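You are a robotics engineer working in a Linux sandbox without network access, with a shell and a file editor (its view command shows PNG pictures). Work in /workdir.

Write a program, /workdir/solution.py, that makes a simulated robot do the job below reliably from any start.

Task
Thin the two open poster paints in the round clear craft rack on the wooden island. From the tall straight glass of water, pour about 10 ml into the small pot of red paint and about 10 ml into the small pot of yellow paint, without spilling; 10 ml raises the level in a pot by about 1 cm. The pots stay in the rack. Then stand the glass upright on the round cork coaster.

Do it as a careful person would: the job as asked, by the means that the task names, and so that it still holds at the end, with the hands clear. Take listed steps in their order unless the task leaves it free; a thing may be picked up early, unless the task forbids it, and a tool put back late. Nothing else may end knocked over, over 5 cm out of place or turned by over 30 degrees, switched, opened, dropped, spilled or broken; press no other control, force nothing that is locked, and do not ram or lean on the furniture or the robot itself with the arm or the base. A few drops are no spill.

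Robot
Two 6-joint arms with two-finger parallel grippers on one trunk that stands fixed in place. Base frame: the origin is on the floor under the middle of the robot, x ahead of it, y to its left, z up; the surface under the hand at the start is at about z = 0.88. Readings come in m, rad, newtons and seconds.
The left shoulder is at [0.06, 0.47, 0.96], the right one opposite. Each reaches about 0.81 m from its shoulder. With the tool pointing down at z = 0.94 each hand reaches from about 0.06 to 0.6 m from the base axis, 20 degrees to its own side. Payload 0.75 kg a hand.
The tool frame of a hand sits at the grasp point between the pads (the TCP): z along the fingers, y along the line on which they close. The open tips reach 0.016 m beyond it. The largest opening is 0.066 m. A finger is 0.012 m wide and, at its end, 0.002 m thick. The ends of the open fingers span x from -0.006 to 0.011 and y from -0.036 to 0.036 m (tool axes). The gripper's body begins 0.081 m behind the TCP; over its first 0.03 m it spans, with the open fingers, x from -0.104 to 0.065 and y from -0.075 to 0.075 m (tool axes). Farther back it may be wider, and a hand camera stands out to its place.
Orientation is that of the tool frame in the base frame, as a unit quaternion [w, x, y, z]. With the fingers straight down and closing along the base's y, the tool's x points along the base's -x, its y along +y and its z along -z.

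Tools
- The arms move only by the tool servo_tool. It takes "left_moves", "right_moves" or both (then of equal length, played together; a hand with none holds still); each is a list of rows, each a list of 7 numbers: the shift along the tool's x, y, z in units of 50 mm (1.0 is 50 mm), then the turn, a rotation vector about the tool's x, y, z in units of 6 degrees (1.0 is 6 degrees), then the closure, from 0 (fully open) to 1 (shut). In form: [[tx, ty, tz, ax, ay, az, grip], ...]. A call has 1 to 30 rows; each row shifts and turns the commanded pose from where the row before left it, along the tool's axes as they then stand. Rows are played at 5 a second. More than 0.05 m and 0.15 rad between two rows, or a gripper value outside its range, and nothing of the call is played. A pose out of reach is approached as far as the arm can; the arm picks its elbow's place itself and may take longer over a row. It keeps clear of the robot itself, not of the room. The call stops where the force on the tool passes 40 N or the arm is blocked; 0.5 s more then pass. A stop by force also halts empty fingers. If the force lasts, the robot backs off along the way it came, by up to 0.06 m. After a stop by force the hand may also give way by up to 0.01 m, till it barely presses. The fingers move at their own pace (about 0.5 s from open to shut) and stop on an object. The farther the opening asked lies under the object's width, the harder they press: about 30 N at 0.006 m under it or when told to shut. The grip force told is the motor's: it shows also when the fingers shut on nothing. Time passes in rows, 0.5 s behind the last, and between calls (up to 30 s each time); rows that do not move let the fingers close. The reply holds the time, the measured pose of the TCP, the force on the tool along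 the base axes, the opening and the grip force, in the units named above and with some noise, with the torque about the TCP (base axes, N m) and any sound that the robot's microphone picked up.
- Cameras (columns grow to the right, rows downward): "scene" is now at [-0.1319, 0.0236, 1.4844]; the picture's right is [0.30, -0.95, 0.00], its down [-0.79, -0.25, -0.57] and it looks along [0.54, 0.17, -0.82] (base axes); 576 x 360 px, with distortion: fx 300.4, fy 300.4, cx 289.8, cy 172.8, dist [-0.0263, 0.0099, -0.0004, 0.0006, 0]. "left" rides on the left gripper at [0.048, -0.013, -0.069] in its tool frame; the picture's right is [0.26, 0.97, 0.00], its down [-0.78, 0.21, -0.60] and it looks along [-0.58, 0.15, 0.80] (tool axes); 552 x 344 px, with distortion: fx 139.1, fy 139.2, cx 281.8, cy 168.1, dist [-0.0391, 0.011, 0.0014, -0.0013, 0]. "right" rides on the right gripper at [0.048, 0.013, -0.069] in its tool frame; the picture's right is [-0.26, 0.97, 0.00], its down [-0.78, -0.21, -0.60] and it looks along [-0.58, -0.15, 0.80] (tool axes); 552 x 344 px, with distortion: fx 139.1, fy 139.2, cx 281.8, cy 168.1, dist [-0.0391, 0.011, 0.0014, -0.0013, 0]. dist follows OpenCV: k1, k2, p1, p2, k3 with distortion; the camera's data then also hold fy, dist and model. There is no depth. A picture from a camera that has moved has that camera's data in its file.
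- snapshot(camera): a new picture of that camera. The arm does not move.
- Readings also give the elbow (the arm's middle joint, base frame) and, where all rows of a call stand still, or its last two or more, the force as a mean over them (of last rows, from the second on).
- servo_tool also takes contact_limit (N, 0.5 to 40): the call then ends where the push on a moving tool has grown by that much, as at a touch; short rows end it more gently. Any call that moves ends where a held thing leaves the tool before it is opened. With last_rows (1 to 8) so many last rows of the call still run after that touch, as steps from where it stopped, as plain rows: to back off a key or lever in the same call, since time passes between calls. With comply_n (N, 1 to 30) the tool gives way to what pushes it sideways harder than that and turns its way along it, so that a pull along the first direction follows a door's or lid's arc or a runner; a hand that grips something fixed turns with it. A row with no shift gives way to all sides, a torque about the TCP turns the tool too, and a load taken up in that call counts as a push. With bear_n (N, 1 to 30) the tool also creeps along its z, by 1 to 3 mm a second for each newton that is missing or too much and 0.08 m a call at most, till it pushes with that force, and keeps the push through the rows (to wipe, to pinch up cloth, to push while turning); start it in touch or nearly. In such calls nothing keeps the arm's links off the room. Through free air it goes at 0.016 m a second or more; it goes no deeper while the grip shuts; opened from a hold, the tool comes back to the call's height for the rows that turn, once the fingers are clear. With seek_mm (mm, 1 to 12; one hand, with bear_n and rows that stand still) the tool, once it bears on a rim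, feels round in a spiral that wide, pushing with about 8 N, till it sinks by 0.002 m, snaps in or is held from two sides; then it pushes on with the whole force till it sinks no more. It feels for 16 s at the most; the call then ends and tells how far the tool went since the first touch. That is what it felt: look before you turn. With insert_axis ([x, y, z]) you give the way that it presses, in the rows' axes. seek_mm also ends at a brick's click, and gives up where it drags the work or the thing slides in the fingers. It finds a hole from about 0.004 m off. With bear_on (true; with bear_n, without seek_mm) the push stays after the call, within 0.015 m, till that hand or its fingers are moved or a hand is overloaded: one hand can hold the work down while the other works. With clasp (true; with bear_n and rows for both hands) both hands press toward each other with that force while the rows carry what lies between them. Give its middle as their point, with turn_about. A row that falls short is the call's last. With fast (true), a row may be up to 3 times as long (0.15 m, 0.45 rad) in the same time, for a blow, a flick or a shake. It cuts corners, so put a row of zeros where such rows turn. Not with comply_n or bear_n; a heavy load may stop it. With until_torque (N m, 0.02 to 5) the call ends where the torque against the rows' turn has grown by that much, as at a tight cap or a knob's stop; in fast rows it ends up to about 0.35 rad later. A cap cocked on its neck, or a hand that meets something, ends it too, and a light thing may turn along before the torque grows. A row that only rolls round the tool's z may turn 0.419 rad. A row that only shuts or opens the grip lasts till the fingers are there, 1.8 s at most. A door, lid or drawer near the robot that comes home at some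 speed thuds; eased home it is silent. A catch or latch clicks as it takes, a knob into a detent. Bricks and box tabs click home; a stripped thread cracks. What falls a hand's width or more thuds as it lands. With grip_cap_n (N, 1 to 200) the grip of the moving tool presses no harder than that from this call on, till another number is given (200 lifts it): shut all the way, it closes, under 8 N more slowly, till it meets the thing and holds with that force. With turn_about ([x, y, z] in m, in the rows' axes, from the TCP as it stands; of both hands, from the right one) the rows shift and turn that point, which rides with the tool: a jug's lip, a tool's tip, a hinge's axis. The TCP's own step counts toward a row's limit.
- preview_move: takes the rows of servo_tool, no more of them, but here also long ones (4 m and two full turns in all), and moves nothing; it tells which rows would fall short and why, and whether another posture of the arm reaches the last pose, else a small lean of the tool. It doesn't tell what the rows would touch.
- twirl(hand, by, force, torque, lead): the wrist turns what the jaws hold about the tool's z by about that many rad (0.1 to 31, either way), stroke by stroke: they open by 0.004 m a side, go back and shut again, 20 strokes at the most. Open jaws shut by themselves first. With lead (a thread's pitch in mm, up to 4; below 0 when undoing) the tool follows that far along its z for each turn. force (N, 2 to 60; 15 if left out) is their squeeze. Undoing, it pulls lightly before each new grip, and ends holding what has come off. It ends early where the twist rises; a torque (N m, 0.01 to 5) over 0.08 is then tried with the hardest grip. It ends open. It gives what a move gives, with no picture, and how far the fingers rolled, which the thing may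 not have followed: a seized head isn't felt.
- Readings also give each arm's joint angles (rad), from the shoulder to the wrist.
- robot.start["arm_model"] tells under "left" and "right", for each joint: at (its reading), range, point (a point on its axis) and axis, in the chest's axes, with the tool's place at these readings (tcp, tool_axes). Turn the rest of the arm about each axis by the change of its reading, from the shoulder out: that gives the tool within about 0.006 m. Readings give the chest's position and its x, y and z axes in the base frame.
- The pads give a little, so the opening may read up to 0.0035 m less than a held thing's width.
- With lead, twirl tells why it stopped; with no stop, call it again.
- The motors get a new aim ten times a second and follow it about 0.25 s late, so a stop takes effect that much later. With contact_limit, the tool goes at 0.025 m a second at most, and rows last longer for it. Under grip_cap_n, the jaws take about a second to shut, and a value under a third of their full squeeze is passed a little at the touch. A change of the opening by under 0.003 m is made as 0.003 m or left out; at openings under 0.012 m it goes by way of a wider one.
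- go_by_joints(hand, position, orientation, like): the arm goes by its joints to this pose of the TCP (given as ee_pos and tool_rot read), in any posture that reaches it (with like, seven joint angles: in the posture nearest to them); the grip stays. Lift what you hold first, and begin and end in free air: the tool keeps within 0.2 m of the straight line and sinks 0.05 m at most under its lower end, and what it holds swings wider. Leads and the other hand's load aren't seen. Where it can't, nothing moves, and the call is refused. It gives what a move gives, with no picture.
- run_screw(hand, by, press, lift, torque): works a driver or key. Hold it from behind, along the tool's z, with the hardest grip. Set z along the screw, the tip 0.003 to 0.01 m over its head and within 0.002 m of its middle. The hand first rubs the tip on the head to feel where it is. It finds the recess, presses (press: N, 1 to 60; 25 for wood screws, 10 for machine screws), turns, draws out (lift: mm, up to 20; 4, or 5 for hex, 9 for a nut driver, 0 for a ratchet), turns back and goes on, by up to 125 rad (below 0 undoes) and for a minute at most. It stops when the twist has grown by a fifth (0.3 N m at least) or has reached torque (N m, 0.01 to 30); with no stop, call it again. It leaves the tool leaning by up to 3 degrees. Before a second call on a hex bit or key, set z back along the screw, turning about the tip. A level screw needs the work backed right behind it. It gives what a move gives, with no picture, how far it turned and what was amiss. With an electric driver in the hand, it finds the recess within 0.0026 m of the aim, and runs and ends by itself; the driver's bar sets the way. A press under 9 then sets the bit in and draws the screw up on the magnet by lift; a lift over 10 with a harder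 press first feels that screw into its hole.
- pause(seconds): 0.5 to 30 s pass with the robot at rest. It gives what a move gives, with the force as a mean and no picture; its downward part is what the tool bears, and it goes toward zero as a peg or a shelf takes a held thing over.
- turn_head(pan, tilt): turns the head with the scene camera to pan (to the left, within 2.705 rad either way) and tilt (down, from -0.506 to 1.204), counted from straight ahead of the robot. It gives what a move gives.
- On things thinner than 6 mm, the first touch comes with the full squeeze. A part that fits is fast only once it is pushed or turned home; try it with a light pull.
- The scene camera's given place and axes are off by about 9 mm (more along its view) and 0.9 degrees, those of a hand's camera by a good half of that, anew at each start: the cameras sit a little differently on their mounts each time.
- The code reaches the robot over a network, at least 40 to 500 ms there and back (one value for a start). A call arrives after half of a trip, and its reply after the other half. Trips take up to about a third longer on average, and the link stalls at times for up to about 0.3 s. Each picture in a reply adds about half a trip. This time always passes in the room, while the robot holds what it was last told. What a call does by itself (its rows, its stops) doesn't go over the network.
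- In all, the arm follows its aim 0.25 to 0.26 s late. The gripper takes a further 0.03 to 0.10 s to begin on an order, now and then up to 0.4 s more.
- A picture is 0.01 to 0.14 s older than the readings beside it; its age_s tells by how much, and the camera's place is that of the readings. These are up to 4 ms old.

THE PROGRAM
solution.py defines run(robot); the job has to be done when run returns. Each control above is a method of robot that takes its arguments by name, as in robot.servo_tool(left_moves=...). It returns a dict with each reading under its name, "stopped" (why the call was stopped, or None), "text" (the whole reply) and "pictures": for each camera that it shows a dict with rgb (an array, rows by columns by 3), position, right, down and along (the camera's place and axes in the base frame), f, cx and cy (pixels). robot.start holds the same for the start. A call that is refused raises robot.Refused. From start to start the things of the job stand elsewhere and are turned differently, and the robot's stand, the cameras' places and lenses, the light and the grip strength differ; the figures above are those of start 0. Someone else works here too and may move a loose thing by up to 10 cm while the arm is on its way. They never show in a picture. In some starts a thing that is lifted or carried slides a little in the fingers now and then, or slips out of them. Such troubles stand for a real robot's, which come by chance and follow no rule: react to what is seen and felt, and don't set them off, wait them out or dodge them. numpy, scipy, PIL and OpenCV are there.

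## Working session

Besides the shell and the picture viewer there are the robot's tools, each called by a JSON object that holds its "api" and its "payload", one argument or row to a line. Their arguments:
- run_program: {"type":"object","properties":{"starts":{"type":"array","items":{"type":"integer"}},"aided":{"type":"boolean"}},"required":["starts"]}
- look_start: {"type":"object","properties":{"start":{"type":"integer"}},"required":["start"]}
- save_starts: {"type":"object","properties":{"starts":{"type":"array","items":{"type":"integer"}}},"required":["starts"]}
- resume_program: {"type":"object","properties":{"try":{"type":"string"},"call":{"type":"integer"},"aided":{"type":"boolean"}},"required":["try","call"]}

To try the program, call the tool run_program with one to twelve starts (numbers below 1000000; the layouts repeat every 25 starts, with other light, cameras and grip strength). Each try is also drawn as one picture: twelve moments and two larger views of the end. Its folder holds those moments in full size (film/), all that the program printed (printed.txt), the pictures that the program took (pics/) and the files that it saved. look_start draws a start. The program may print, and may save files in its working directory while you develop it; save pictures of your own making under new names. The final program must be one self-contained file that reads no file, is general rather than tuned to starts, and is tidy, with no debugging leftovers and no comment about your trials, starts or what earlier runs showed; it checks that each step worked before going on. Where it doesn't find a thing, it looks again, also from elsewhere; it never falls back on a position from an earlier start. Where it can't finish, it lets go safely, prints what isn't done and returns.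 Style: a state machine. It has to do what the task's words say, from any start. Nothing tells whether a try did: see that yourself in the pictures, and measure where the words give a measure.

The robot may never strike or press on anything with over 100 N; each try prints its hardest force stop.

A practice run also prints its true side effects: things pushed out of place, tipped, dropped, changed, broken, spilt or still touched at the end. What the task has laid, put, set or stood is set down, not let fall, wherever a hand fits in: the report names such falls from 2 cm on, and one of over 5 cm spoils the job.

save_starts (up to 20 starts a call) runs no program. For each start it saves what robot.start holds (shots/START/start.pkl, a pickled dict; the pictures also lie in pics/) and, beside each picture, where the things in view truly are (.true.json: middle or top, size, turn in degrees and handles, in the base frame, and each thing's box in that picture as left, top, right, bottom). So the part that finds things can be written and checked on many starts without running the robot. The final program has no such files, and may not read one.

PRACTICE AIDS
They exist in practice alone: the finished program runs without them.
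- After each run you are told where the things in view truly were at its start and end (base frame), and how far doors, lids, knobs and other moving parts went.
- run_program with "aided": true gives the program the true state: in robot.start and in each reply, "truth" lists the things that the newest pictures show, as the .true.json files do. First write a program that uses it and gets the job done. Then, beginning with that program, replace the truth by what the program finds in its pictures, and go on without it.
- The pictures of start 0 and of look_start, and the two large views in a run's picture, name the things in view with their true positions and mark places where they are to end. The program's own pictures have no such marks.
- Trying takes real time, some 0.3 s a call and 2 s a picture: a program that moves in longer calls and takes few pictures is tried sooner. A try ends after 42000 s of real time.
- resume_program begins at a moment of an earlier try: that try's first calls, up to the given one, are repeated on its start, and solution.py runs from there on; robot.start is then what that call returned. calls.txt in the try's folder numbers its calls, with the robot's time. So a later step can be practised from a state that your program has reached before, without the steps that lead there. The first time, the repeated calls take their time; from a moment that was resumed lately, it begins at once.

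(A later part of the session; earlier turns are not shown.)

```bash
cd /workdir; cat dev/src/60_job.py
```

```text
# ---------------------------------------------------------------- the job

HEAD_POSES = ((-0.05, 0.85), (-0.4, 0.75), (0.3, 0.9), (-0.15, 0.6), (-0.2, 1.1))
GLASS_SEEN, COASTER_SEEN, RIM_SEEN, POT_SEEN = 0.62, 0.35, 0.1, 0.35
MOST_TROUBLES = 10


class Job:
    """The state machine. Each state is a method that returns the next state, or None at the end.

    survey -> choose -> take -> choose -> aim -> pour -> choose -> ... -> set_on_coaster -> finish

    Where one arm does not reach both the glass and the next place, hand_over stands the glass
    on the table for the other one. A state that raises Trouble leads to recover.
    """

    def __init__(self, robot):
        self.robot = robot
        self.arms = {hand: Arm(robot, hand) for hand in SIDE}
        self.world, self.bare = None, []
        self.arm, self.hold, self.up = None, None, UP
        self.to_thin, self.pourers, self.gauges, self.missed = ["red", "yellow"], {}, {}, []
        self.way = self.mouth = self.pot_up = None
        self.on_coaster, self.troubles = False, 0

    def run(self):
        state = self.survey
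        while state is not None:
            note("STATE", state.__name__)
            try:
                state = state()
            except (Trouble, self.robot.Refused) as trouble:
                print(f"{state.__name__}: {trouble}")
                self.troubles += 1
                state = self.recover if self.troubles < MOST_TROUBLES else self.give_up

    # ------------------------------------------------------------ states

    def survey(self):
        """With both arms out of the way, finds the rack, the glass and the coaster with the head's camera."""
        for arm in self.arms.values():
            self.park(arm)
        known, self.world = self.world, None
        for view in self.head_views():
            rack = None if self.world else find_rack(view)
            if rack:
                self.world, self.bare = World(*rack), bare_spots(view)
            if self.world and self.world.glass is None:
                foot, score = find_glass(view, self.world.pivot)
                note("glass", foot, score)
                self.world.glass = foot if score > GLASS_SEEN else None
            if self.world and self.world.coaster is None:
                spot, score = find_coaster(view, self.world.pivot)
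                note("coaster", spot, score)
                self.world.coaster = spot if score > COASTER_SEEN else None
            if self.world and self.world.glass is not None and self.world.coaster is not None:
                return self.choose
        if self.world and self.world.glass is not None:
            return self.choose
        self.world = known
        raise Trouble("the rack or the standing glass was not found")

    def choose(self):
        """Decides which arm does what next."""
        hand = self.pourer(self.to_thin[0]) if self.to_thin else "right"
        if self.hold is None:
            self.arm = self.arms[hand]
            if self.stance_score(hand, self.world.glass) < 0.014:
                self.arm = max(self.arms.values(), key=lambda arm: self.stance_score(arm.hand, self.world.glass))
            return self.take
        if self.arm.hand != hand:
            return self.hand_over
        return self.aim if self.to_thin else self.set_on_coaster

    def take(self):
        """Takes the glass under its rim and lifts it."""
        arm, world = self.arm, self.world
        rim, axis = self.sight_glass(self.taking_stance())
        stance = self.taking_stance()
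        self.go(arm, stance.before)
        for distance in (0.05, 0.037, 0.037, 0.037, 0.0):
            rim, axis = self.standing_rim(rim, axis, 0.015)
            axes = turn_onto(UP, axis) @ standing_pose(USUAL_HOLD, world.glass, stance.azimuth)[1]
            place = rim - axes @ USUAL_HOLD.rim
            arm.settle(stand_off(place, stance.azimuth, distance), axes, tries=1 if distance else 2, pace=0.2)
        rim, axis = self.standing_rim(rim, axis, 0.006)
        if norm(rim - arm.place - arm.axes @ USUAL_HOLD.rim) > 0.01:
            raise Trouble("the glass is not between the fingers")
        self.hold = Hold((rim - arm.place) @ arm.axes, axis @ arm.axes)
        arm.set_grip(1.0)
        self.check_hold()
        self.up, self.on_coaster = arm.axes @ self.hold.axis, False
        world.shift((arm.place + arm.axes @ self.hold.rim - GLASS_HEIGHT * UP - world.glass) * UP)
        self.home, world.glass = world.glass - world.offset, None
        for rise in (0.025, LIFT - 0.025):
            arm.glide(arm.place + rise * UP, arm.axes)
            self.check_hold()
        return self.choose

    def aim(self):
        """Brings the glass, tilted short of pouring, to the pot, correcting by the pot's picture on the way down."""
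        arm, colour = self.arm, self.to_thin[0]
        way = self.pouring_way(colour)
        self.go(arm, way.hover)
        mouth, up = self.sight_pot(colour, way), UP
        self.world.shift(mouth - self.world.pots[colour])
        way = self.pouring_way(colour, near=way)
        for above in (0.06, 0.025, 0.008, 0.0, 0.0, 0.0, 0.0):
            place, axes = pouring_pose(self.hold, mouth, way.azimuth, way.spin, way.height + above, up)
            place = drawn_in(arm.hand, place, axes) if above > 0.03 else place
            arm.settle(place, tilted(self.hold, axes, way.spin, READY_TILT, up), tries=1 if above else 2)
            view = self.check_hold()
            mouth, axis, seen = fit_pot(view, colour, mouth, up, 0.012)
            note("pot", colour, mouth * 1e3, axis[:2] / DEG, seen)
            if seen < POT_SEEN:
                raise Trouble(f"the {colour} pot was lost from sight")
            up = unit(up + axis)
            miss = self.lip_miss(way, mouth, up)
            note("miss", miss * 1e3)
            if above == 0 and norm(miss[:2]) < 0.002 and abs(miss[2]) < 0.0025:
                break
        if norm(miss) > 0.005:
            raise Trouble(f"the lip could not be brought over the {colour} pot")
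        self.way, self.mouth, self.pot_up = way, mouth, up
        return self.pour

POUR_STATE

    def hand_over(self):
        """Stands the glass on bare table where the other arm can take it."""
        arm, world = self.arm, self.world
        other = "left" if arm.hand == "right" else "right"
        spots = np.vstack([self.home, self.bare]) + world.offset
        clear = norm((spots - world.pivot)[:, :2]) > RACK_RADIUS + 0.065
        if world.coaster is not None:
            clear &= norm((spots - world.coaster)[:, :2]) > COASTER_RADIUS + 0.06
        clear &= (spots[:, 0] < world.pivot[0] + 0.03) & (spots[:, 1] < world.pivot[1])
        clear[0] = True
        spots = spots[clear]
        scores = [min(self.stance_score(hand, spot) for hand in (arm.hand, other)) - 0.01 * norm(spot - spots[0])
                  for spot in spots]
        foot = spots[np.argmax(scores)]
        note("relay", foot, max(scores), len(spots))
        if max(scores) < 0:
            raise Trouble("there is no bare place on the table that both arms reach")
        stance = self.setting_stance(foot)
        self.go(arm, stance.above)
        self.set_down(foot, stance)
        return self.survey

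    def set_on_coaster(self):
        """Stands the glass on the middle of the coaster."""
        arm, world = self.arm, self.world
        if world.coaster is None:
            self.find_coaster_again()
        stance = self.setting_stance(world.coaster)
        self.go(arm, stance.above)
        for reach, height in ((0.12, 0.07), (0.025, 0.035), (0.012, 0.03)):
            spot, score = find_coaster(self.check_hold(), world.pivot, world.coaster, reach, world.coaster[2])
            note("coaster", spot * 1e3, score)
            if score < 0.15:
                self.find_coaster_again()
                raise Trouble("the coaster is not under the glass")
            moved, world.coaster = norm(spot - world.coaster), spot
            if moved > 0.04:
                return self.set_on_coaster
            arm.settle(*self.upright_pose(spot + height * UP, stance.azimuth), tries=2)
        view = self.set_down(world.coaster, stance)
        spot, score = find_coaster(view, world.pivot, world.glass, 0.04, world.glass[2])
        note("placed", (spot - world.glass) * 1e3, score)
        if score > 0.15 and norm((spot - world.glass)[:2]) > 0.02:
            raise Trouble("the glass stands off the coaster's middle")
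        self.on_coaster = True
        return self.finish

    def recover(self):
        """Backs away from whatever went wrong and starts again from a fresh look."""
        arm = self.arm
        if self.hold is not None:
            self.rise()
            self.check_hold()
            return self.choose
        if arm is not None and arm.place[2] < TABLE + 0.19:
            arm.set_grip(0.0)
            arm.glide(arm.place - STAND_OFF * arm.axes[:, 2], arm.axes)
        return self.survey

    def give_up(self):
        """Sets the glass down where it came from, if it is still held."""
        try:
            if self.hold is not None:
                self.rise()
                foot = self.home + self.world.offset
                stance = self.setting_stance(foot)
                self.go(self.arm, stance.above)
                self.set_down(foot, stance)
        except (Trouble, self.robot.Refused) as trouble:
            print(f"give_up: {trouble}")
        return self.finish

    def finish(self):
        """Takes the hands away and tells what is not done."""
        for arm in self.arms.values():
            try:
                if self.hold is None or arm is not self.arm:
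                    self.park(arm)
            except (Trouble, self.robot.Refused) as trouble:
                print(f"finish: {trouble}")
        undone = [f"the {colour} paint has not got its 10 ml" for colour in self.missed + self.to_thin]
        undone += [] if self.on_coaster else ["the glass is not on the coaster"]
        print("Not done: " + "; ".join(undone) if undone else "Both paints are thinned and the glass is on the coaster.")

    # ------------------------------------------------------------ choices

    def pourer(self, colour):
        """The hand that pours into a pot: the right one, which also reaches the coaster, unless the left does far better."""
        if colour not in self.pourers:
            scores = {hand: max((way.score for way in plan_pours(self.world, hand, USUAL_HOLD, colour)), default=-1)
                      for hand in SIDE}
            note("pourer", colour, scores)
            if max(scores.values()) == -1:
                raise Trouble(f"neither arm reaches the {colour} pot")
            left_holds = self.hold is not None and self.arm.hand == "left"
            self.pourers[colour] = "right" if scores["right"] + (0.003 if left_holds else 0.007) > scores["left"] else "left"
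        return self.pourers[colour]

    def stance_score(self, hand, foot):
        return max((way.score for way in plan_stances(self.world, hand, USUAL_HOLD, foot)), default=-1)

    def taking_stance(self):
        """The stance for taking the glass that leaves the wrist wound the right way for the pours to come."""
        arm = self.arm
        pours = [plan_pours(self.world, arm.hand, USUAL_HOLD, colour) for colour in self.to_thin
                 if self.pourer(colour) == arm.hand]

        def worth(stance):
            total = stance.score - 0.001 * effort(arm.q, stance.before)
            for ways in pours:
                total += max((way.score - 0.002 * effort(stance.above, way.hover) for way in ways[:40]
                              if same_winding(stance.above, way.hover)), default=-0.03)
            return total

        stances = plan_stances(self.world, arm.hand, USUAL_HOLD, self.world.glass)
        if not stances:
            raise Trouble("the glass cannot be reached")
        note("stance", max(stances, key=worth))
        return max(stances, key=worth)

    def setting_stance(self, foot):
        arm = self.arm
        stances = [way for way in plan_stances(self.world, arm.hand, self.hold, foot) if same_winding(arm.q, way.above)]
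        if not stances:
            raise Trouble("the place for the glass cannot be reached")
        return max(stances, key=lambda way: way.score - 0.002 * effort(arm.q, way.above))

    def pouring_way(self, colour, near=None):
        arm = self.arm
        ways = [way for way in plan_pours(self.world, arm.hand, self.hold, colour) if same_winding(arm.q, way.hover)
                and (near is None or way.flip == near.flip and np.abs(way.hover - near.hover).max() < 0.5)]
        if not ways and near is None:
            self.pourers[colour] = "left" if arm.hand == "right" else "right"
            raise Trouble(f"the {arm.hand} arm has no clear way to the {colour} pot")
        way = max(ways, key=lambda way: way.score - 0.001 * effort(arm.q, way.hover), default=near)
        note("way", way.azimuth / DEG, way.spin / DEG, way.height, way.flip, way.score * 1e3)
        return way

    # ------------------------------------------------------------ looking

    def head_views(self):
        for pan, tilt in HEAD_POSES:
            self.robot.turn_head(pan=pan, tilt=tilt)
            yield View(self.robot.snapshot(camera="scene")["pictures"]["scene"])

    def find_coaster_again(self):
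        """Looks for the coaster with the head's camera while the glass is held out of the way."""
        arm, world = self.arm, self.world
        aside = [inverse(arm.hand, *standing_pose(self.hold, shoulder(arm.hand) + [0.36, 0, 0.1], azimuth), flip)[0]
                 for azimuth, flip in grid((-0.6, 0.6), (1, -1))]
        self.go(arm, min((q for q in aside if same_winding(arm.q, q)), key=lambda q: effort(arm.q, q)))
        for view in self.head_views():
            spot, score = find_coaster(view, world.pivot - world.offset)
            note("coaster again", spot, score)
            if score > COASTER_SEEN:
                world.coaster = spot + world.offset
                return
        raise Trouble("the coaster was not found")

    def sight_glass(self, stance):
        """Finds the glass anew from above with the hand's camera, and returns its rim and axis."""
        arm, world = self.arm, self.world
        looks = [inverse(arm.hand, world.glass + 0.26 * UP - back * heading(stance.azimuth),
                         side_grip_axes(stance.azimuth, pitch * DEG), stance.flip)
                 for back, pitch in ((0.13, 40), (0.11, 30), (0.09, 20), (0.07, 12))]
        looks = [q for q, spare in looks if spare > SPARE_REACH and same_winding(q, stance.before) and q[2] < 2.6
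                 and ((q > JOINT_LOW + 0.1) & (q < JOINT_HIGH - 0.1)).all() and world.clearance(arm.hand, q) > 0.035]
        for look in looks[:2] or [stance.above]:
            self.go(arm, look)
            view = arm.look()
            foot, score = find_glass(view, world.pivot, world.glass, 0.14)
            rim, axis, seen = fit_rim(view, foot + GLASS_HEIGHT * UP, UP, 0.02)
            note("sight", (foot - world.glass) * 1e3, score, (rim - foot) * 1e3, axis[:2] / DEG, seen)
            if score > 0.5 and seen > RIM_SEEN:
                break
        else:
            raise Trouble("the hand's camera does not show the glass")
        foot = at_height(rim, world.glass[2])
        pot, score = find_pot(view, "yellow", world.pots["yellow"], 0.06)
        note("anchor", (pot - world.pots["yellow"]) * 1e3, score)
        if score > 0.25:
            world.shift((pot - world.pots["yellow"]) * [1, 1, 0])
        elif norm(foot - world.glass) < 0.045:
            world.shift(foot - world.glass)
        world.glass = foot
        return rim, axis

    def standing_rim(self, rim, axis, reach):
        """Rim and axis of the standing glass, measured anew."""
        view = self.arm.look()
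        self.last_view = view
        rim, new_axis, seen = fit_rim(view, rim, axis, reach)
        note("rim", rim * 1e3, new_axis[:2] / DEG, seen, water_shows(view, rim, new_axis))
        if seen < RIM_SEEN or angle_between(new_axis, UP) > 12 * DEG or not water_shows(view, rim, new_axis):
            raise Trouble("the glass does not stand where it was seen")
        self.world.glass = at_height(rim, self.world.glass[2])
        return rim, unit(axis + new_axis)

    def check_hold(self, view=None):
        """Makes sure that the glass is in the fingers and measures how it sits there. Returns the picture."""
        arm = self.arm
        if not 0.05 < arm.gap < 0.064:
            self.hold = None
            raise Trouble("the glass is not in the fingers")
        view = view or arm.look()
        for reach in (0.0, 0.012, 0.025):
            rim, axis, seen = fit_rim(view, arm.place + arm.axes @ self.hold.rim, arm.axes @ self.hold.axis, reach)
            note("hold", (rim - arm.place) @ arm.axes * 1e3, axis @ arm.axes / DEG, seen)
            if seen > 0.2:
                self.hold = Hold((rim - arm.place) @ arm.axes, axis @ arm.axes)
                return view
        raise Trouble("the rim of the held glass was not found")

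    def sight_pot(self, colour, way):
        """The pot's mouth as the hand's camera finds it from high above."""
        arm = self.arm
        start = arm.place
        for back in (0.0, 0.03, -0.02):
            arm.settle(start - back * heading(way.azimuth), arm.axes, tries=1)
            mouth, _, seen = fit_pot(self.check_hold(), colour, self.world.pots[colour], UP, 0.05)
            note("sight pot", (mouth - self.world.pots[colour]) * 1e3, seen)
            if seen > POT_SEEN:
                return mouth
        raise Trouble(f"the hand's camera does not show the {colour} pot")

    def lip_miss(self, way, mouth, up):
        """How far the lip would be from its planned place if the glass were now rolled to the tilt for pouring."""
        axes = tilted(self.hold, self.arm.axes, way.spin, POUR_TILT, up)
        axis = axes @ self.hold.axis
        lip = self.arm.place + axes @ self.hold.rim - GLASS_RADIUS * unit(across(up, axis))
        return lip - (mouth + way.height * up - LIP_BACK * unit(across(axis, up)))

    # ------------------------------------------------------------ moving

    def go(self, arm, goal):
        hold = self.hold if arm is self.arm else None
        route = plan_route(self.world, arm.hand, hold, arm.q, goal)
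        note("route", arm.hand, arm.q, route)
        if route is None:
            raise Trouble(f"the {arm.hand} arm has no clear way")
        arm.travel(route, 1.0 if hold is None else 0.7)

    def park(self, arm):
        if arm.place[2] < TABLE + 0.24:
            arm.glide(drawn_in(arm.hand, at_height(arm.place, TABLE + 0.25), arm.axes), arm.axes, 0.7)
        if np.abs(arm.q - PARKED).max() > 0.15:
            if self.world is None:
                arm.travel([PARKED])
            else:
                self.go(arm, PARKED)

    def rise(self):
        """Takes the held glass straight up and clear of the rack, rolling it back from a pouring tilt."""
        arm = self.arm
        axes = arm.axes
        if self.way is not None and angle_between(axes @ self.hold.axis, UP) > READY_TILT + DEG:
            axes = tilted(self.hold, axes, self.way.spin, READY_TILT)
            arm.glide(arm.place + 0.005 * UP, axes, 1.0)
        top = TABLE + 0.21 + self.world.offset[2]
        if arm.place[2] < top - 0.02:
            arm.glide(arm.place + 0.035 * UP, axes)
            back = across(axes @ self.hold.axis, UP) * HOVER_BACK
            if self.way is not None and angle_between(axes @ self.hold.axis, UP) > HOVER_TILT:
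                axes = tilted(self.hold, axes, self.way.spin, HOVER_TILT)
            arm.glide(drawn_in(arm.hand, at_height(arm.place - back, top), axes), axes, 0.5)

    def upright_pose(self, foot, azimuth):
        """Tool pose for the glass upright on a spot, by the vertical that was measured when it was taken."""
        axes = turn_onto(UP, self.up) @ standing_pose(self.hold, foot, azimuth)[1]
        return foot + GLASS_HEIGHT * self.up - axes @ self.hold.rim, axes

    def set_down(self, foot, stance):
        """Lowers the glass until the table bears it, lets go and backs away. Returns a picture of the standing glass."""
        arm = self.arm
        self.check_hold()
        arm.settle(*self.upright_pose(foot + 0.03 * UP, stance.azimuth), tries=2)
        place, axes = self.upright_pose(foot, stance.azimuth)
        arm.glide(place + 0.018 * UP, axes, 0.15)
        stalled = 0
        while stalled < 2:
            height, (aim_place, aim_axes) = arm.place[2], forward(arm.hand, arm.aim)[:2]
            arm.play(np.array([arm.solve(aim_place - s * UP, aim_axes) for s in (0.002, 0.004, 0.006)]))
            note("lower", (arm.place - place) * 1e3)
            stalled = stalled + 1 if height - arm.place[2] < 0.002 and arm.place[2] < place[2] + 0.02 else 0
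            if arm.place[2] < place[2] - 0.03 or aim_place[2] < place[2] - 0.07:
                raise Trouble("the glass did not come to stand")
        rim, axis = arm.place + arm.axes @ self.hold.rim, arm.axes @ self.hold.axis
        arm.set_grip(0.0)
        self.hold, self.world.glass = None, at_height(rim, foot[2])
        arm.glide(stand_off(arm.place, stance.azimuth, STAND_OFF), arm.axes, 0.2)
        rim, axis = self.standing_rim(rim, axis, 0.015)
        self.world.glass = rim - GLASS_HEIGHT * axis
        return self.last_view


def run(robot):
    Job(robot).run()
```

```bash
cd /workdir; cat dev/src/10_base.py dev/src/20_kin.py dev/src/40_plan.py
```

```text
"""Thins the red and the yellow poster paint from the glass of water, then stands the glass on its coaster.

The glass is held just under its rim with the hand's camera above it. That camera then sees
the rim, the pot's mouth and the level in the pot in one picture, and the pour is steered by it.
Lengths are in metres and angles in radians unless a name or a comment says otherwise.
"""
from collections import namedtuple

import cv2
import numpy as np
from scipy.ndimage import map_coordinates
from scipy.optimize import least_squares
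from scipy.spatial.transform import Rotation

DEG = np.pi / 180
UP = np.array([0.0, 0.0, 1.0])

# Sizes of the things of the job.
TABLE = 0.88
GLASS_RADIUS, GLASS_HEIGHT, RIM_RADIUS = 0.031, 0.15, 0.030
COASTER_RADIUS, COASTER_TOP = 0.05, TABLE + 0.006
POT_RADIUS, POT_SHOULDER, POT_NECK, POT_MOUTH, POT_BORE = 0.0205, 0.0043, 0.0138, 0.0153, 0.018
POT_TOP = TABLE + 0.064
LID_TOP, LOOSE_LID_TOP, TALL_THINGS_TOP = TABLE + 0.077, TABLE + 0.014, TABLE + 0.32
TRUNK_FRONT, TRUNK_TOP = 0.15, TABLE + 0.015

# The rack, in its own axes with the origin on its pivot: a low front with the pots, a tall back.
RACK_RADIUS, RACK_FRONT_TOP, RACK_DIVIDER = 0.139, TABLE + 0.05, -0.038
RACK_WALL_TOP, RACK_CONTENTS_TOP = TABLE + 0.125, TABLE + 0.2
RACK_YELLOW = np.array([-0.077, -0.080, 0.0])
RACK_LIDS = np.array([[-0.101, -0.037, 0.0], [-0.108, 0.010, 0.0], [-0.060, -0.020, 0.0]])


class Trouble(Exception):
    """A step did not work."""


# ---------------------------------------------------------------- geometry

def norm(v):
    return np.linalg.norm(v, axis=-1)


def unit(v):
    v = np.asarray(v, float)
    return v / np.maximum(norm(v), 1e-12)[..., None]


def across(v, axis):
    """The part of v at right angles to a unit axis."""
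    return v - (v * axis).sum(-1, keepdims=True) * axis


def angle_between(a, b):
    return np.arccos(np.clip((a * b).sum(-1), -1, 1))


def turn(vector):
    return Rotation.from_rotvec(vector).as_matrix()


def turn_vector(matrix):
    return Rotation.from_matrix(matrix).as_rotvec()


def turn_onto(a, b):
    """The smallest turn that takes unit vector a to unit vector b."""
    return turn(unit(np.cross(a, b)) * angle_between(a, b))


def about(axis, angle):
    """Turns about a coordinate axis (0, 1 or 2), for any array of angles."""
    angle = np.asarray(angle, float)
    i, j = (axis + 1) % 3, (axis + 2) % 3
    m = np.zeros(angle.shape + (3, 3))
    m[..., axis, axis] = 1
    m[..., i, i] = m[..., j, j] = np.cos(angle)
    m[..., j, i] = np.sin(angle)
    m[..., i, j] = -np.sin(angle)
    return m


def heading(angle):
    return about(2, angle)[..., 0]


def at_height(point, z):
    return np.array([point[0], point[1], z])


def grid(*axes):
    """All combinations of the values on the axes, one a row."""
    return np.stack(np.meshgrid(*axes, indexing="ij"), -1).reshape(-1, len(axes))


def circle(centre, axis, radius, count):
    """Points on a circle, and the tangents there."""
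    e1 = unit(np.cross(axis, [0.1, 1.0, 0.2]))
    e2 = np.cross(axis, e1)
    t = np.linspace(0, 2 * np.pi, count, endpoint=False)[:, None]
    return centre + radius * (np.cos(t) * e1 + np.sin(t) * e2), np.cos(t) * e2 - np.sin(t) * e1


# ---------------------------------------------------------------- kinematics

SIDE = {"right": 1.0, "left": -1.0}
JOINT_LOW = np.array([-3.05, -1.81, 0.035, -3.05, -1.83, -3.05])
JOINT_HIGH = np.array([3.05, 1.22, 3.10, 3.05, 2.19, 3.05])
UPPER_ARM, ELBOW_BEND, FOREARM, HAND = 0.3058, 0.1958, 0.3, 0.1997
SPARE_REACH = 0.038  # A straighter elbow makes the joints' friction read as a large force.
PARKED = np.array([0.0, -0.2, 1.15, 0.0, 1.9, 0.0])


def shoulder(hand):
    return np.array([0.06, -0.47 * SIDE[hand], 0.96])


def forward(hand, q):
    """Place and axes of the tool, and places of the wrist and the elbow, for joint angles q."""
    side = SIDE[hand]
    q1, q2, q3, q4, q5, q6 = np.moveaxis(np.asarray(q, float), -1, 0)
    base = about(2, side * q1)
    elbow = shoulder(hand) + UPPER_ARM * (base @ about(1, q2 + ELBOW_BEND))[..., 2]
    forearm = base @ about(1, q2 + q3)
    wrist = elbow + FOREARM * forearm[..., 2]
    axes = forearm @ about(2, side * q4) @ about(1, q5) @ about(2, side * q6)
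    return wrist + HAND * axes[..., 2], axes, wrist, elbow


def inverse(hand, place, axes, flip):
    """Joint angles for a tool pose with the wrist bent to the side `flip`, and the reach left over."""
    side = SIDE[hand]
    v = place - HAND * axes[..., 2] - shoulder(hand)
    reach = norm(v)
    bend = np.arccos(np.clip((reach ** 2 - UPPER_ARM ** 2 - FOREARM ** 2) / (2 * UPPER_ARM * FOREARM), -1, 1))
    swing = np.arctan2(v[..., 1], v[..., 0])
    lead = np.arctan2(FOREARM * np.sin(bend), UPPER_ARM + FOREARM * np.cos(bend))
    q2 = np.arctan2(norm(v[..., :2]), v[..., 2]) - lead - ELBOW_BEND
    q3 = bend + ELBOW_BEND
    m = np.swapaxes(about(2, swing) @ about(1, q2 + q3), -1, -2) @ axes
    q4 = np.arctan2(flip * m[..., 1, 2], flip * m[..., 0, 2])
    q5 = flip * np.arccos(np.clip(m[..., 2, 2], -1, 1))
    q6 = np.arctan2(flip * m[..., 2, 1], -flip * m[..., 2, 0])
    return np.stack([side * swing, q2, q3, side * q4, q5, side * q6], -1), UPPER_ARM + FOREARM - reach


def handy(q, spare):
    """Whether a posture leaves room for corrections: off the joint stops, the wrist bent, the elbow not straight."""
    inside = ((q > JOINT_LOW + 0.15) & (q < JOINT_HIGH - 0.15)).all(-1)
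    return inside & (np.abs(q[..., 4]) > 0.28) & (spare > SPARE_REACH)


def drawn_in(hand, place, axes):
    """A tool place, moved level towards the shoulder as far as it takes to keep the elbow bent."""
    v = place - HAND * axes[..., 2] - shoulder(hand)
    allowed = np.sqrt(np.maximum((UPPER_ARM + FOREARM - SPARE_REACH - 0.001) ** 2 - v[..., 2] ** 2, 0))
    return place - unit(across(v, UP)) * np.maximum(norm(v[..., :2]) - allowed, 0)[..., None]


def side_grip_axes(azimuth, pitch):
    """Tool axes with the fingers towards an azimuth, pitched down, and the camera above them."""
    return about(2, azimuth) @ about(1, np.pi / 2 + pitch) @ about(2, np.pi)


# ---------------------------------------------------------------- planning

GRIP_PITCH, GRIP_UNDER_RIM, GRIP_DEPTH = 12 * DEG, 0.036, 0.004
POUR_TILT, READY_TILT, CARRY_TILT, HOVER_TILT = 77 * DEG, 62 * DEG, 58 * DEG, 55 * DEG
LIP_BACK = 0.005
HOVER_UP, LIFT, STAND_OFF = 0.12, 0.1, 0.07
ROUTE_MARGIN, MOST_TWIST = 0.05, 0.4

Hold = namedtuple("Hold", "rim axis")
Hold.__doc__ = "The middle of the glass's rim and the glass's axis, in the tool's frame."
Stance = namedtuple("Stance", "azimuth flip before above score")
Stance.__doc__ = "A way to take or set down the glass, with the postures at the stand-off and over the spot."
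Pour = namedtuple("Pour", "azimuth spin height flip hover score")
Pour.__doc__ = "A way to pour: where the glass points, how it is spun on its axis, the lip's height over the pot."

_GRIP_AXES = side_grip_axes(0.0, GRIP_PITCH)
USUAL_HOLD = Hold(_GRIP_AXES.T @ [-GRIP_DEPTH, 0, GRIP_UNDER_RIM], _GRIP_AXES.T @ UP)


def hand_points(hand, closed_by=0.0):
    """Points on the fingers, the gripper's body, the camera and its bracket, in the tool's frame."""
    fingers = ((16, -1, 9, 36), (5, -5, 11, 39), (-5, -9, 13, 43), (-20, -14, 17, 50), (-33, -19, 25, 56),
               (-45, -23, 24, 58), (-60, -20, 18, 58))
    points = [(x, s * (y - closed_by), z) for z, x0, x1, y in fingers for x in (x0, x1) for s in (1, -1)]
    points += [(x, y, z) for x in (-17, 15) for y in (-75, 75) for z in (-72, -95)]
    points += [(x, 13 * SIDE[hand] + y, z) for x, z in ((52, -60), (63, -72)) for y in (-10, 10)]
    points += [(x, y, z) for x, z in ((-105, -108), (-99, -90), (-75, -130), (-60, -85)) for y in (-28, 0, 28)]
    return np.array(points) * 1e-3


def glass_points(hold):
    depths = (0.0, 0.014, 0.028, 0.045, 0.065, 0.1, GLASS_HEIGHT)
    return np.vstack([circle(hold.rim - d * hold.axis, hold.axis, GLASS_RADIUS, 20)[0] for d in depths])


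def post_distance(points, centre, radius, top):
    """Distance from an upright cylinder that stands on the table."""
    out, over = norm(points[..., :2] - centre[:2]) - radius, points[..., 2] - top
    return np.hypot(np.maximum(out, 0), np.maximum(over, 0)) + np.minimum(np.maximum(out, over), 0)


class World:
    """Where the things were last seen. Pots are given by their mouths, the glass by its foot.

    The head's camera and each arm have errors of their own, so `shift` moves everything
    together to where a hand's camera finds one of the things.
    """

    def __init__(self, pots, rack_yaw):
        self.pots, self.glass, self.coaster = pots, None, None
        self.rack_axes = about(2, rack_yaw)
        self.pivot = at_height(pots["yellow"] - self.rack_axes @ RACK_YELLOW, TABLE)
        self.offset = np.zeros(3)

    def shift(self, by):
        self.offset, self.pivot = self.offset + by, self.pivot + by
        self.pots = {colour: pot + by for colour, pot in self.pots.items()}
        self.glass, self.coaster = (None if thing is None else thing + by for thing in (self.glass, self.coaster))

    def distance(self, points, without=()):
        """Distance from the nearest obstacle. What lies beyond the things of the job counts as one."""
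        points = points - self.offset[2] * UP
        x, y, z = np.moveaxis(points, -1, 0)
        far = 0.1 + max(thing[0] for thing in (self.pivot, self.glass, self.coaster) if thing is not None)
        before_divider = RACK_DIVIDER - (points - self.pivot) @ self.rack_axes[:, 0]
        parts = [z - TABLE,
                 np.maximum(z - TRUNK_TOP, x - self.offset[0] - TRUNK_FRONT),
                 np.maximum(z - LOOSE_LID_TOP, self.pivot[1] + RACK_RADIUS + 0.02 - y),
                 np.maximum(z - TALL_THINGS_TOP, far - x),
                 post_distance(points, self.pivot, RACK_RADIUS, RACK_FRONT_TOP),
                 np.maximum(post_distance(points, self.pivot, RACK_RADIUS, RACK_WALL_TOP), before_divider),
                 np.maximum(post_distance(points, self.pivot, RACK_RADIUS + 0.004, RACK_CONTENTS_TOP),
                            before_divider + 0.01)]
        parts += [post_distance(points, self.pivot + self.rack_axes @ lid, POT_RADIUS, LID_TOP) for lid in RACK_LIDS]
        parts += [post_distance(points, pot, POT_BORE, POT_TOP) for colour, pot in self.pots.items()
                  if colour not in without]
        if self.glass is not None and "glass" not in without:
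            parts.append(post_distance(points, self.glass, GLASS_RADIUS, TABLE + GLASS_HEIGHT))
        return np.min(parts, 0)

    def clearance(self, hand, q, hold=None, without=()):
        """Least distance of the arm, and of the glass if it is held, from the obstacles."""
        place, axes, wrist, elbow = forward(hand, q)
        points = hand_points(hand) if hold is None else np.vstack([hand_points(hand, 3), glass_points(hold)])
        tool = self.distance(place[..., None, :] + points @ np.swapaxes(axes, -1, -2), without)
        spine = [wrist + f * (place - wrist) for f in (0.35, 0.18)]
        spine += [wrist + f * (elbow - wrist) for f in (0.0, 0.15, 0.3, 0.5, 0.75)]
        return np.minimum(tool.min(-1), self.distance(np.stack(spine, -2), without).min(-1) - 0.04)


def glass_frame(hold):
    """Axes of the held glass in the tool's frame: z along the glass, x the way the fingers point."""
    ahead = unit(across(UP, hold.axis))
    return np.column_stack([ahead, np.cross(hold.axis, ahead), hold.axis])


def standing_pose(hold, foot, azimuth):
    """Tool pose that has the held glass upright with its foot at a given place."""
    axes = about(2, azimuth) @ glass_frame(hold).T
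    return foot + GLASS_HEIGHT * UP - axes @ hold.rim, axes


def stand_off(place, azimuth, distance):
    """A place on the slightly falling line along which the fingers come to the glass."""
    return place + distance * (0.2 * UP - heading(azimuth))


def pouring_pose(hold, mouth, azimuth, spin, height, up=UP):
    """Tool pose that has the glass at the tilt for pouring, its lip over the near half of a pot's mouth."""
    swing = turn_onto(UP, up) @ about(2, azimuth)
    tipped = swing @ about(1, POUR_TILT)
    rim = mouth + np.multiply.outer(height, up) - LIP_BACK * swing[..., 0] - GLASS_RADIUS * tipped[..., 0]
    axes = tipped @ about(2, spin) @ glass_frame(hold).T
    return rim - axes @ hold.rim, axes


def tilt_of(hold, axes, up=UP):
    return angle_between(axes @ hold.axis, up)


def twist_of(hold, axes):
    """The share of the glass's weight that tries to swing it about the line between the pads."""
    return np.abs((np.cross(axes @ hold.axis, UP) * axes[..., 1]).sum(-1))


def roll_for(hold, axes, tilt, up=UP):
    """The least roll about the tool's z that gives the glass a tilt."""
    a, u = hold.axis, up @ axes
    rolled = np.arctan2(u[..., 0] * a[1] - u[..., 1] * a[0], u[..., 0] * a[0] + u[..., 1] * a[1])
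    cosine = (np.cos(tilt) - a[2] * u[..., 2]) / (norm(a[:2]) * norm(u[..., :2]))
    return np.sign(rolled) * np.arccos(np.clip(cosine, -1, 1)) - rolled


def tilted(hold, axes, tilt, up=UP):
    return axes @ about(2, roll_for(hold, axes, tilt, up))


def raised(hand, hold, place, axes, height):
    """A place on the way up from a pouring pose: straight up, then also back, which keeps the pot in the picture."""
    back = 0.5 * unit(across(axes[..., 2], UP)) + 0.15 * unit(across(axes @ hold.axis, UP))
    return drawn_in(hand, place + height * UP - max(height - 0.025, 0) * back, axes) if height > 0.025 else place + height * UP


def plan_pours(world, hand, hold, colour):
    """The ways in which a hand can pour into a pot, the best first."""
    spins = np.outer([1, -1], np.arange(65, 86, 5)).ravel()
    azimuth, spin, height, flip = grid(np.arange(-120, 121, 4) * DEG, spins * DEG, (0.013, 0.017, 0.021), (1, -1)).T
    mouth = world.pots[colour]
    place, axes = pouring_pose(hold, mouth, azimuth, spin, height)
    poses = ((0, READY_TILT), (0, POUR_TILT - 6 * DEG), (0, POUR_TILT + 4 * DEG), (0.025, READY_TILT), (HOVER_UP, HOVER_TILT))
    q, spare = inverse(hand, np.stack([raised(hand, hold, place, axes, rise) for rise, _ in poses]),
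                       np.stack([tilted(hold, axes, tilt) for _, tilt in poses]), flip)
    usable = np.flatnonzero(handy(q, spare).all(0) & (np.abs(q - q[0]) < 1).all((0, 2)))
    room = world.clearance(hand, q[:, usable], hold, without=(colour, "glass"))
    room = np.minimum(room[:4].min(0), room[4] - 0.02)
    sight = (place + axes @ camera_place(hand) - mouth)[usable]
    steepness = np.arctan2(sight[:, 2], norm(sight[:, :2]) + POT_MOUTH)
    score = (np.minimum(room, 0.014) - 0.4 * (height[usable] - 0.013) - 0.008 * twist_of(hold, axes[usable])
             - 0.02 * np.maximum(steepness - 42 * DEG, 0) - 0.1 * np.maximum(0.06 - spare[0, usable], 0)
             - 0.005 * np.maximum(0.6 - np.abs(q[0, usable, 4]), 0))
    ways = [Pour(azimuth[i], spin[i], height[i], flip[i], q[4, i], s)
            for i, s, r in zip(usable, score, room) if r > 0.002]
    return sorted(ways, key=lambda way: -way.score)


def plan_stances(world, hand, hold, foot):
    """The ways in which a hand can take the glass from a spot or set it down there, the best first."""
    azimuth, flip = grid(np.arange(-120, 121, 5) * DEG, (1, -1)).T
    place, axes = standing_pose(hold, foot, azimuth)
    places = np.stack([place, stand_off(place, azimuth, STAND_OFF), place + LIFT * UP])
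    q, spare = inverse(hand, places, np.stack([axes] * 3), flip)
    usable = np.flatnonzero(handy(q, spare).all(0) & (np.abs(q - q[0]) < 1).all((0, 2)))
    room = world.clearance(hand, q[:, usable], without=("glass",)).min(0)
    score = (np.minimum(room, 0.024) + 0.3 * np.clip(room - 0.024, 0, 0.02) - 0.02 * np.maximum(0.6 - np.abs(q[0, usable, 4]), 0)
             - 0.1 * np.maximum(0.06 - spare[0, usable], 0))
    ways = [Stance(azimuth[i], flip[i], q[1, i], q[2, i], s) for i, s, r in zip(usable, score, room) if r > 0.006]
    return sorted(ways, key=lambda way: -way.score)


def effort(a, b):
    """How long the way between two postures is. Bending the wrist over to its other side counts extra."""
    return norm((a - b) * [1.5, 1.5, 1.0, 0.6, 0.8, 0.5]) + 1.0 * (a[..., 4] * b[..., 4] < 0)


def same_winding(a, b):
    """Whether the wrist gets from one posture to the other without turning the glass over."""
    return abs(a[3] + a[5] - b[3] - b[5]) < np.pi


def plan_route(world, hand, hold, start, goal):
    """Postures that lead from start to goal on straight lines in joint space, or None."""
    ends = np.stack([start, goal])
    end_places, end_room = forward(hand, ends)[0], world.clearance(hand, ends, hold)
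    if hold is not None:
        end_axes = forward(hand, ends)[1]
        most_tilt = max(CARRY_TILT, tilt_of(hold, end_axes).max() + DEG)
        most_twist = max(MOST_TWIST, twist_of(hold, end_axes).max() + 0.03)

    def free(a, b):
        a, b = np.broadcast_arrays(np.atleast_2d(a), np.atleast_2d(b))
        q = a[:, None] + np.linspace(0, 1, 22)[1:-1, None] * (b - a)[:, None]
        places, axes = forward(hand, q)[:2]
        ok = np.ones(len(q), bool)
        if hold is not None:
            ok = ((tilt_of(hold, axes) < most_tilt) & (twist_of(hold, axes) < most_twist)).all(1)
        near_ends = (end_room - 0.008 + 0.2 * norm(places[ok][:, :, None] - end_places)).min(-1)
        ok[ok] = (world.clearance(hand, q[ok], hold) > np.minimum(near_ends, ROUTE_MARGIN)).all(1)
        return ok

    if free(start, goal)[0]:
        return [goal]
    rng = np.random.default_rng(0)
    for spread in (0.12, 0.25, 0.5):
        vias = start + rng.uniform(-0.1, 1.1, (1000, 1)) * (goal - start) + spread * rng.normal(size=(1000, 6))
        vias -= [0, 0.15, 0.1, 0, 0, 0]
        vias = vias[((vias > JOINT_LOW + 0.15) & (vias < JOINT_HIGH - 0.15)).all(1)
                    & (vias[:, 2] > 0.95) & (vias[:, 2] < 2.5) & (np.abs(vias[:, 4]) > 0.25)]
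        if hold is not None:
            axes = forward(hand, vias)[1]
            vias = vias[(tilt_of(hold, axes) < most_tilt) & (twist_of(hold, axes) < most_twist)]
        vias = vias[world.clearance(hand, vias, hold) > ROUTE_MARGIN]
        vias = vias[np.argsort(effort(start, vias) + effort(vias, goal))[:100]]
        out, home = free(start, vias), free(vias, goal)
        if (out & home).any():
            return [vias[out & home][0], goal]
        for via in vias[out][:6]:
            onward = vias[home][free(via, vias[home])]
            if len(onward):
                return [via, onward[0], goal]
    return None
```

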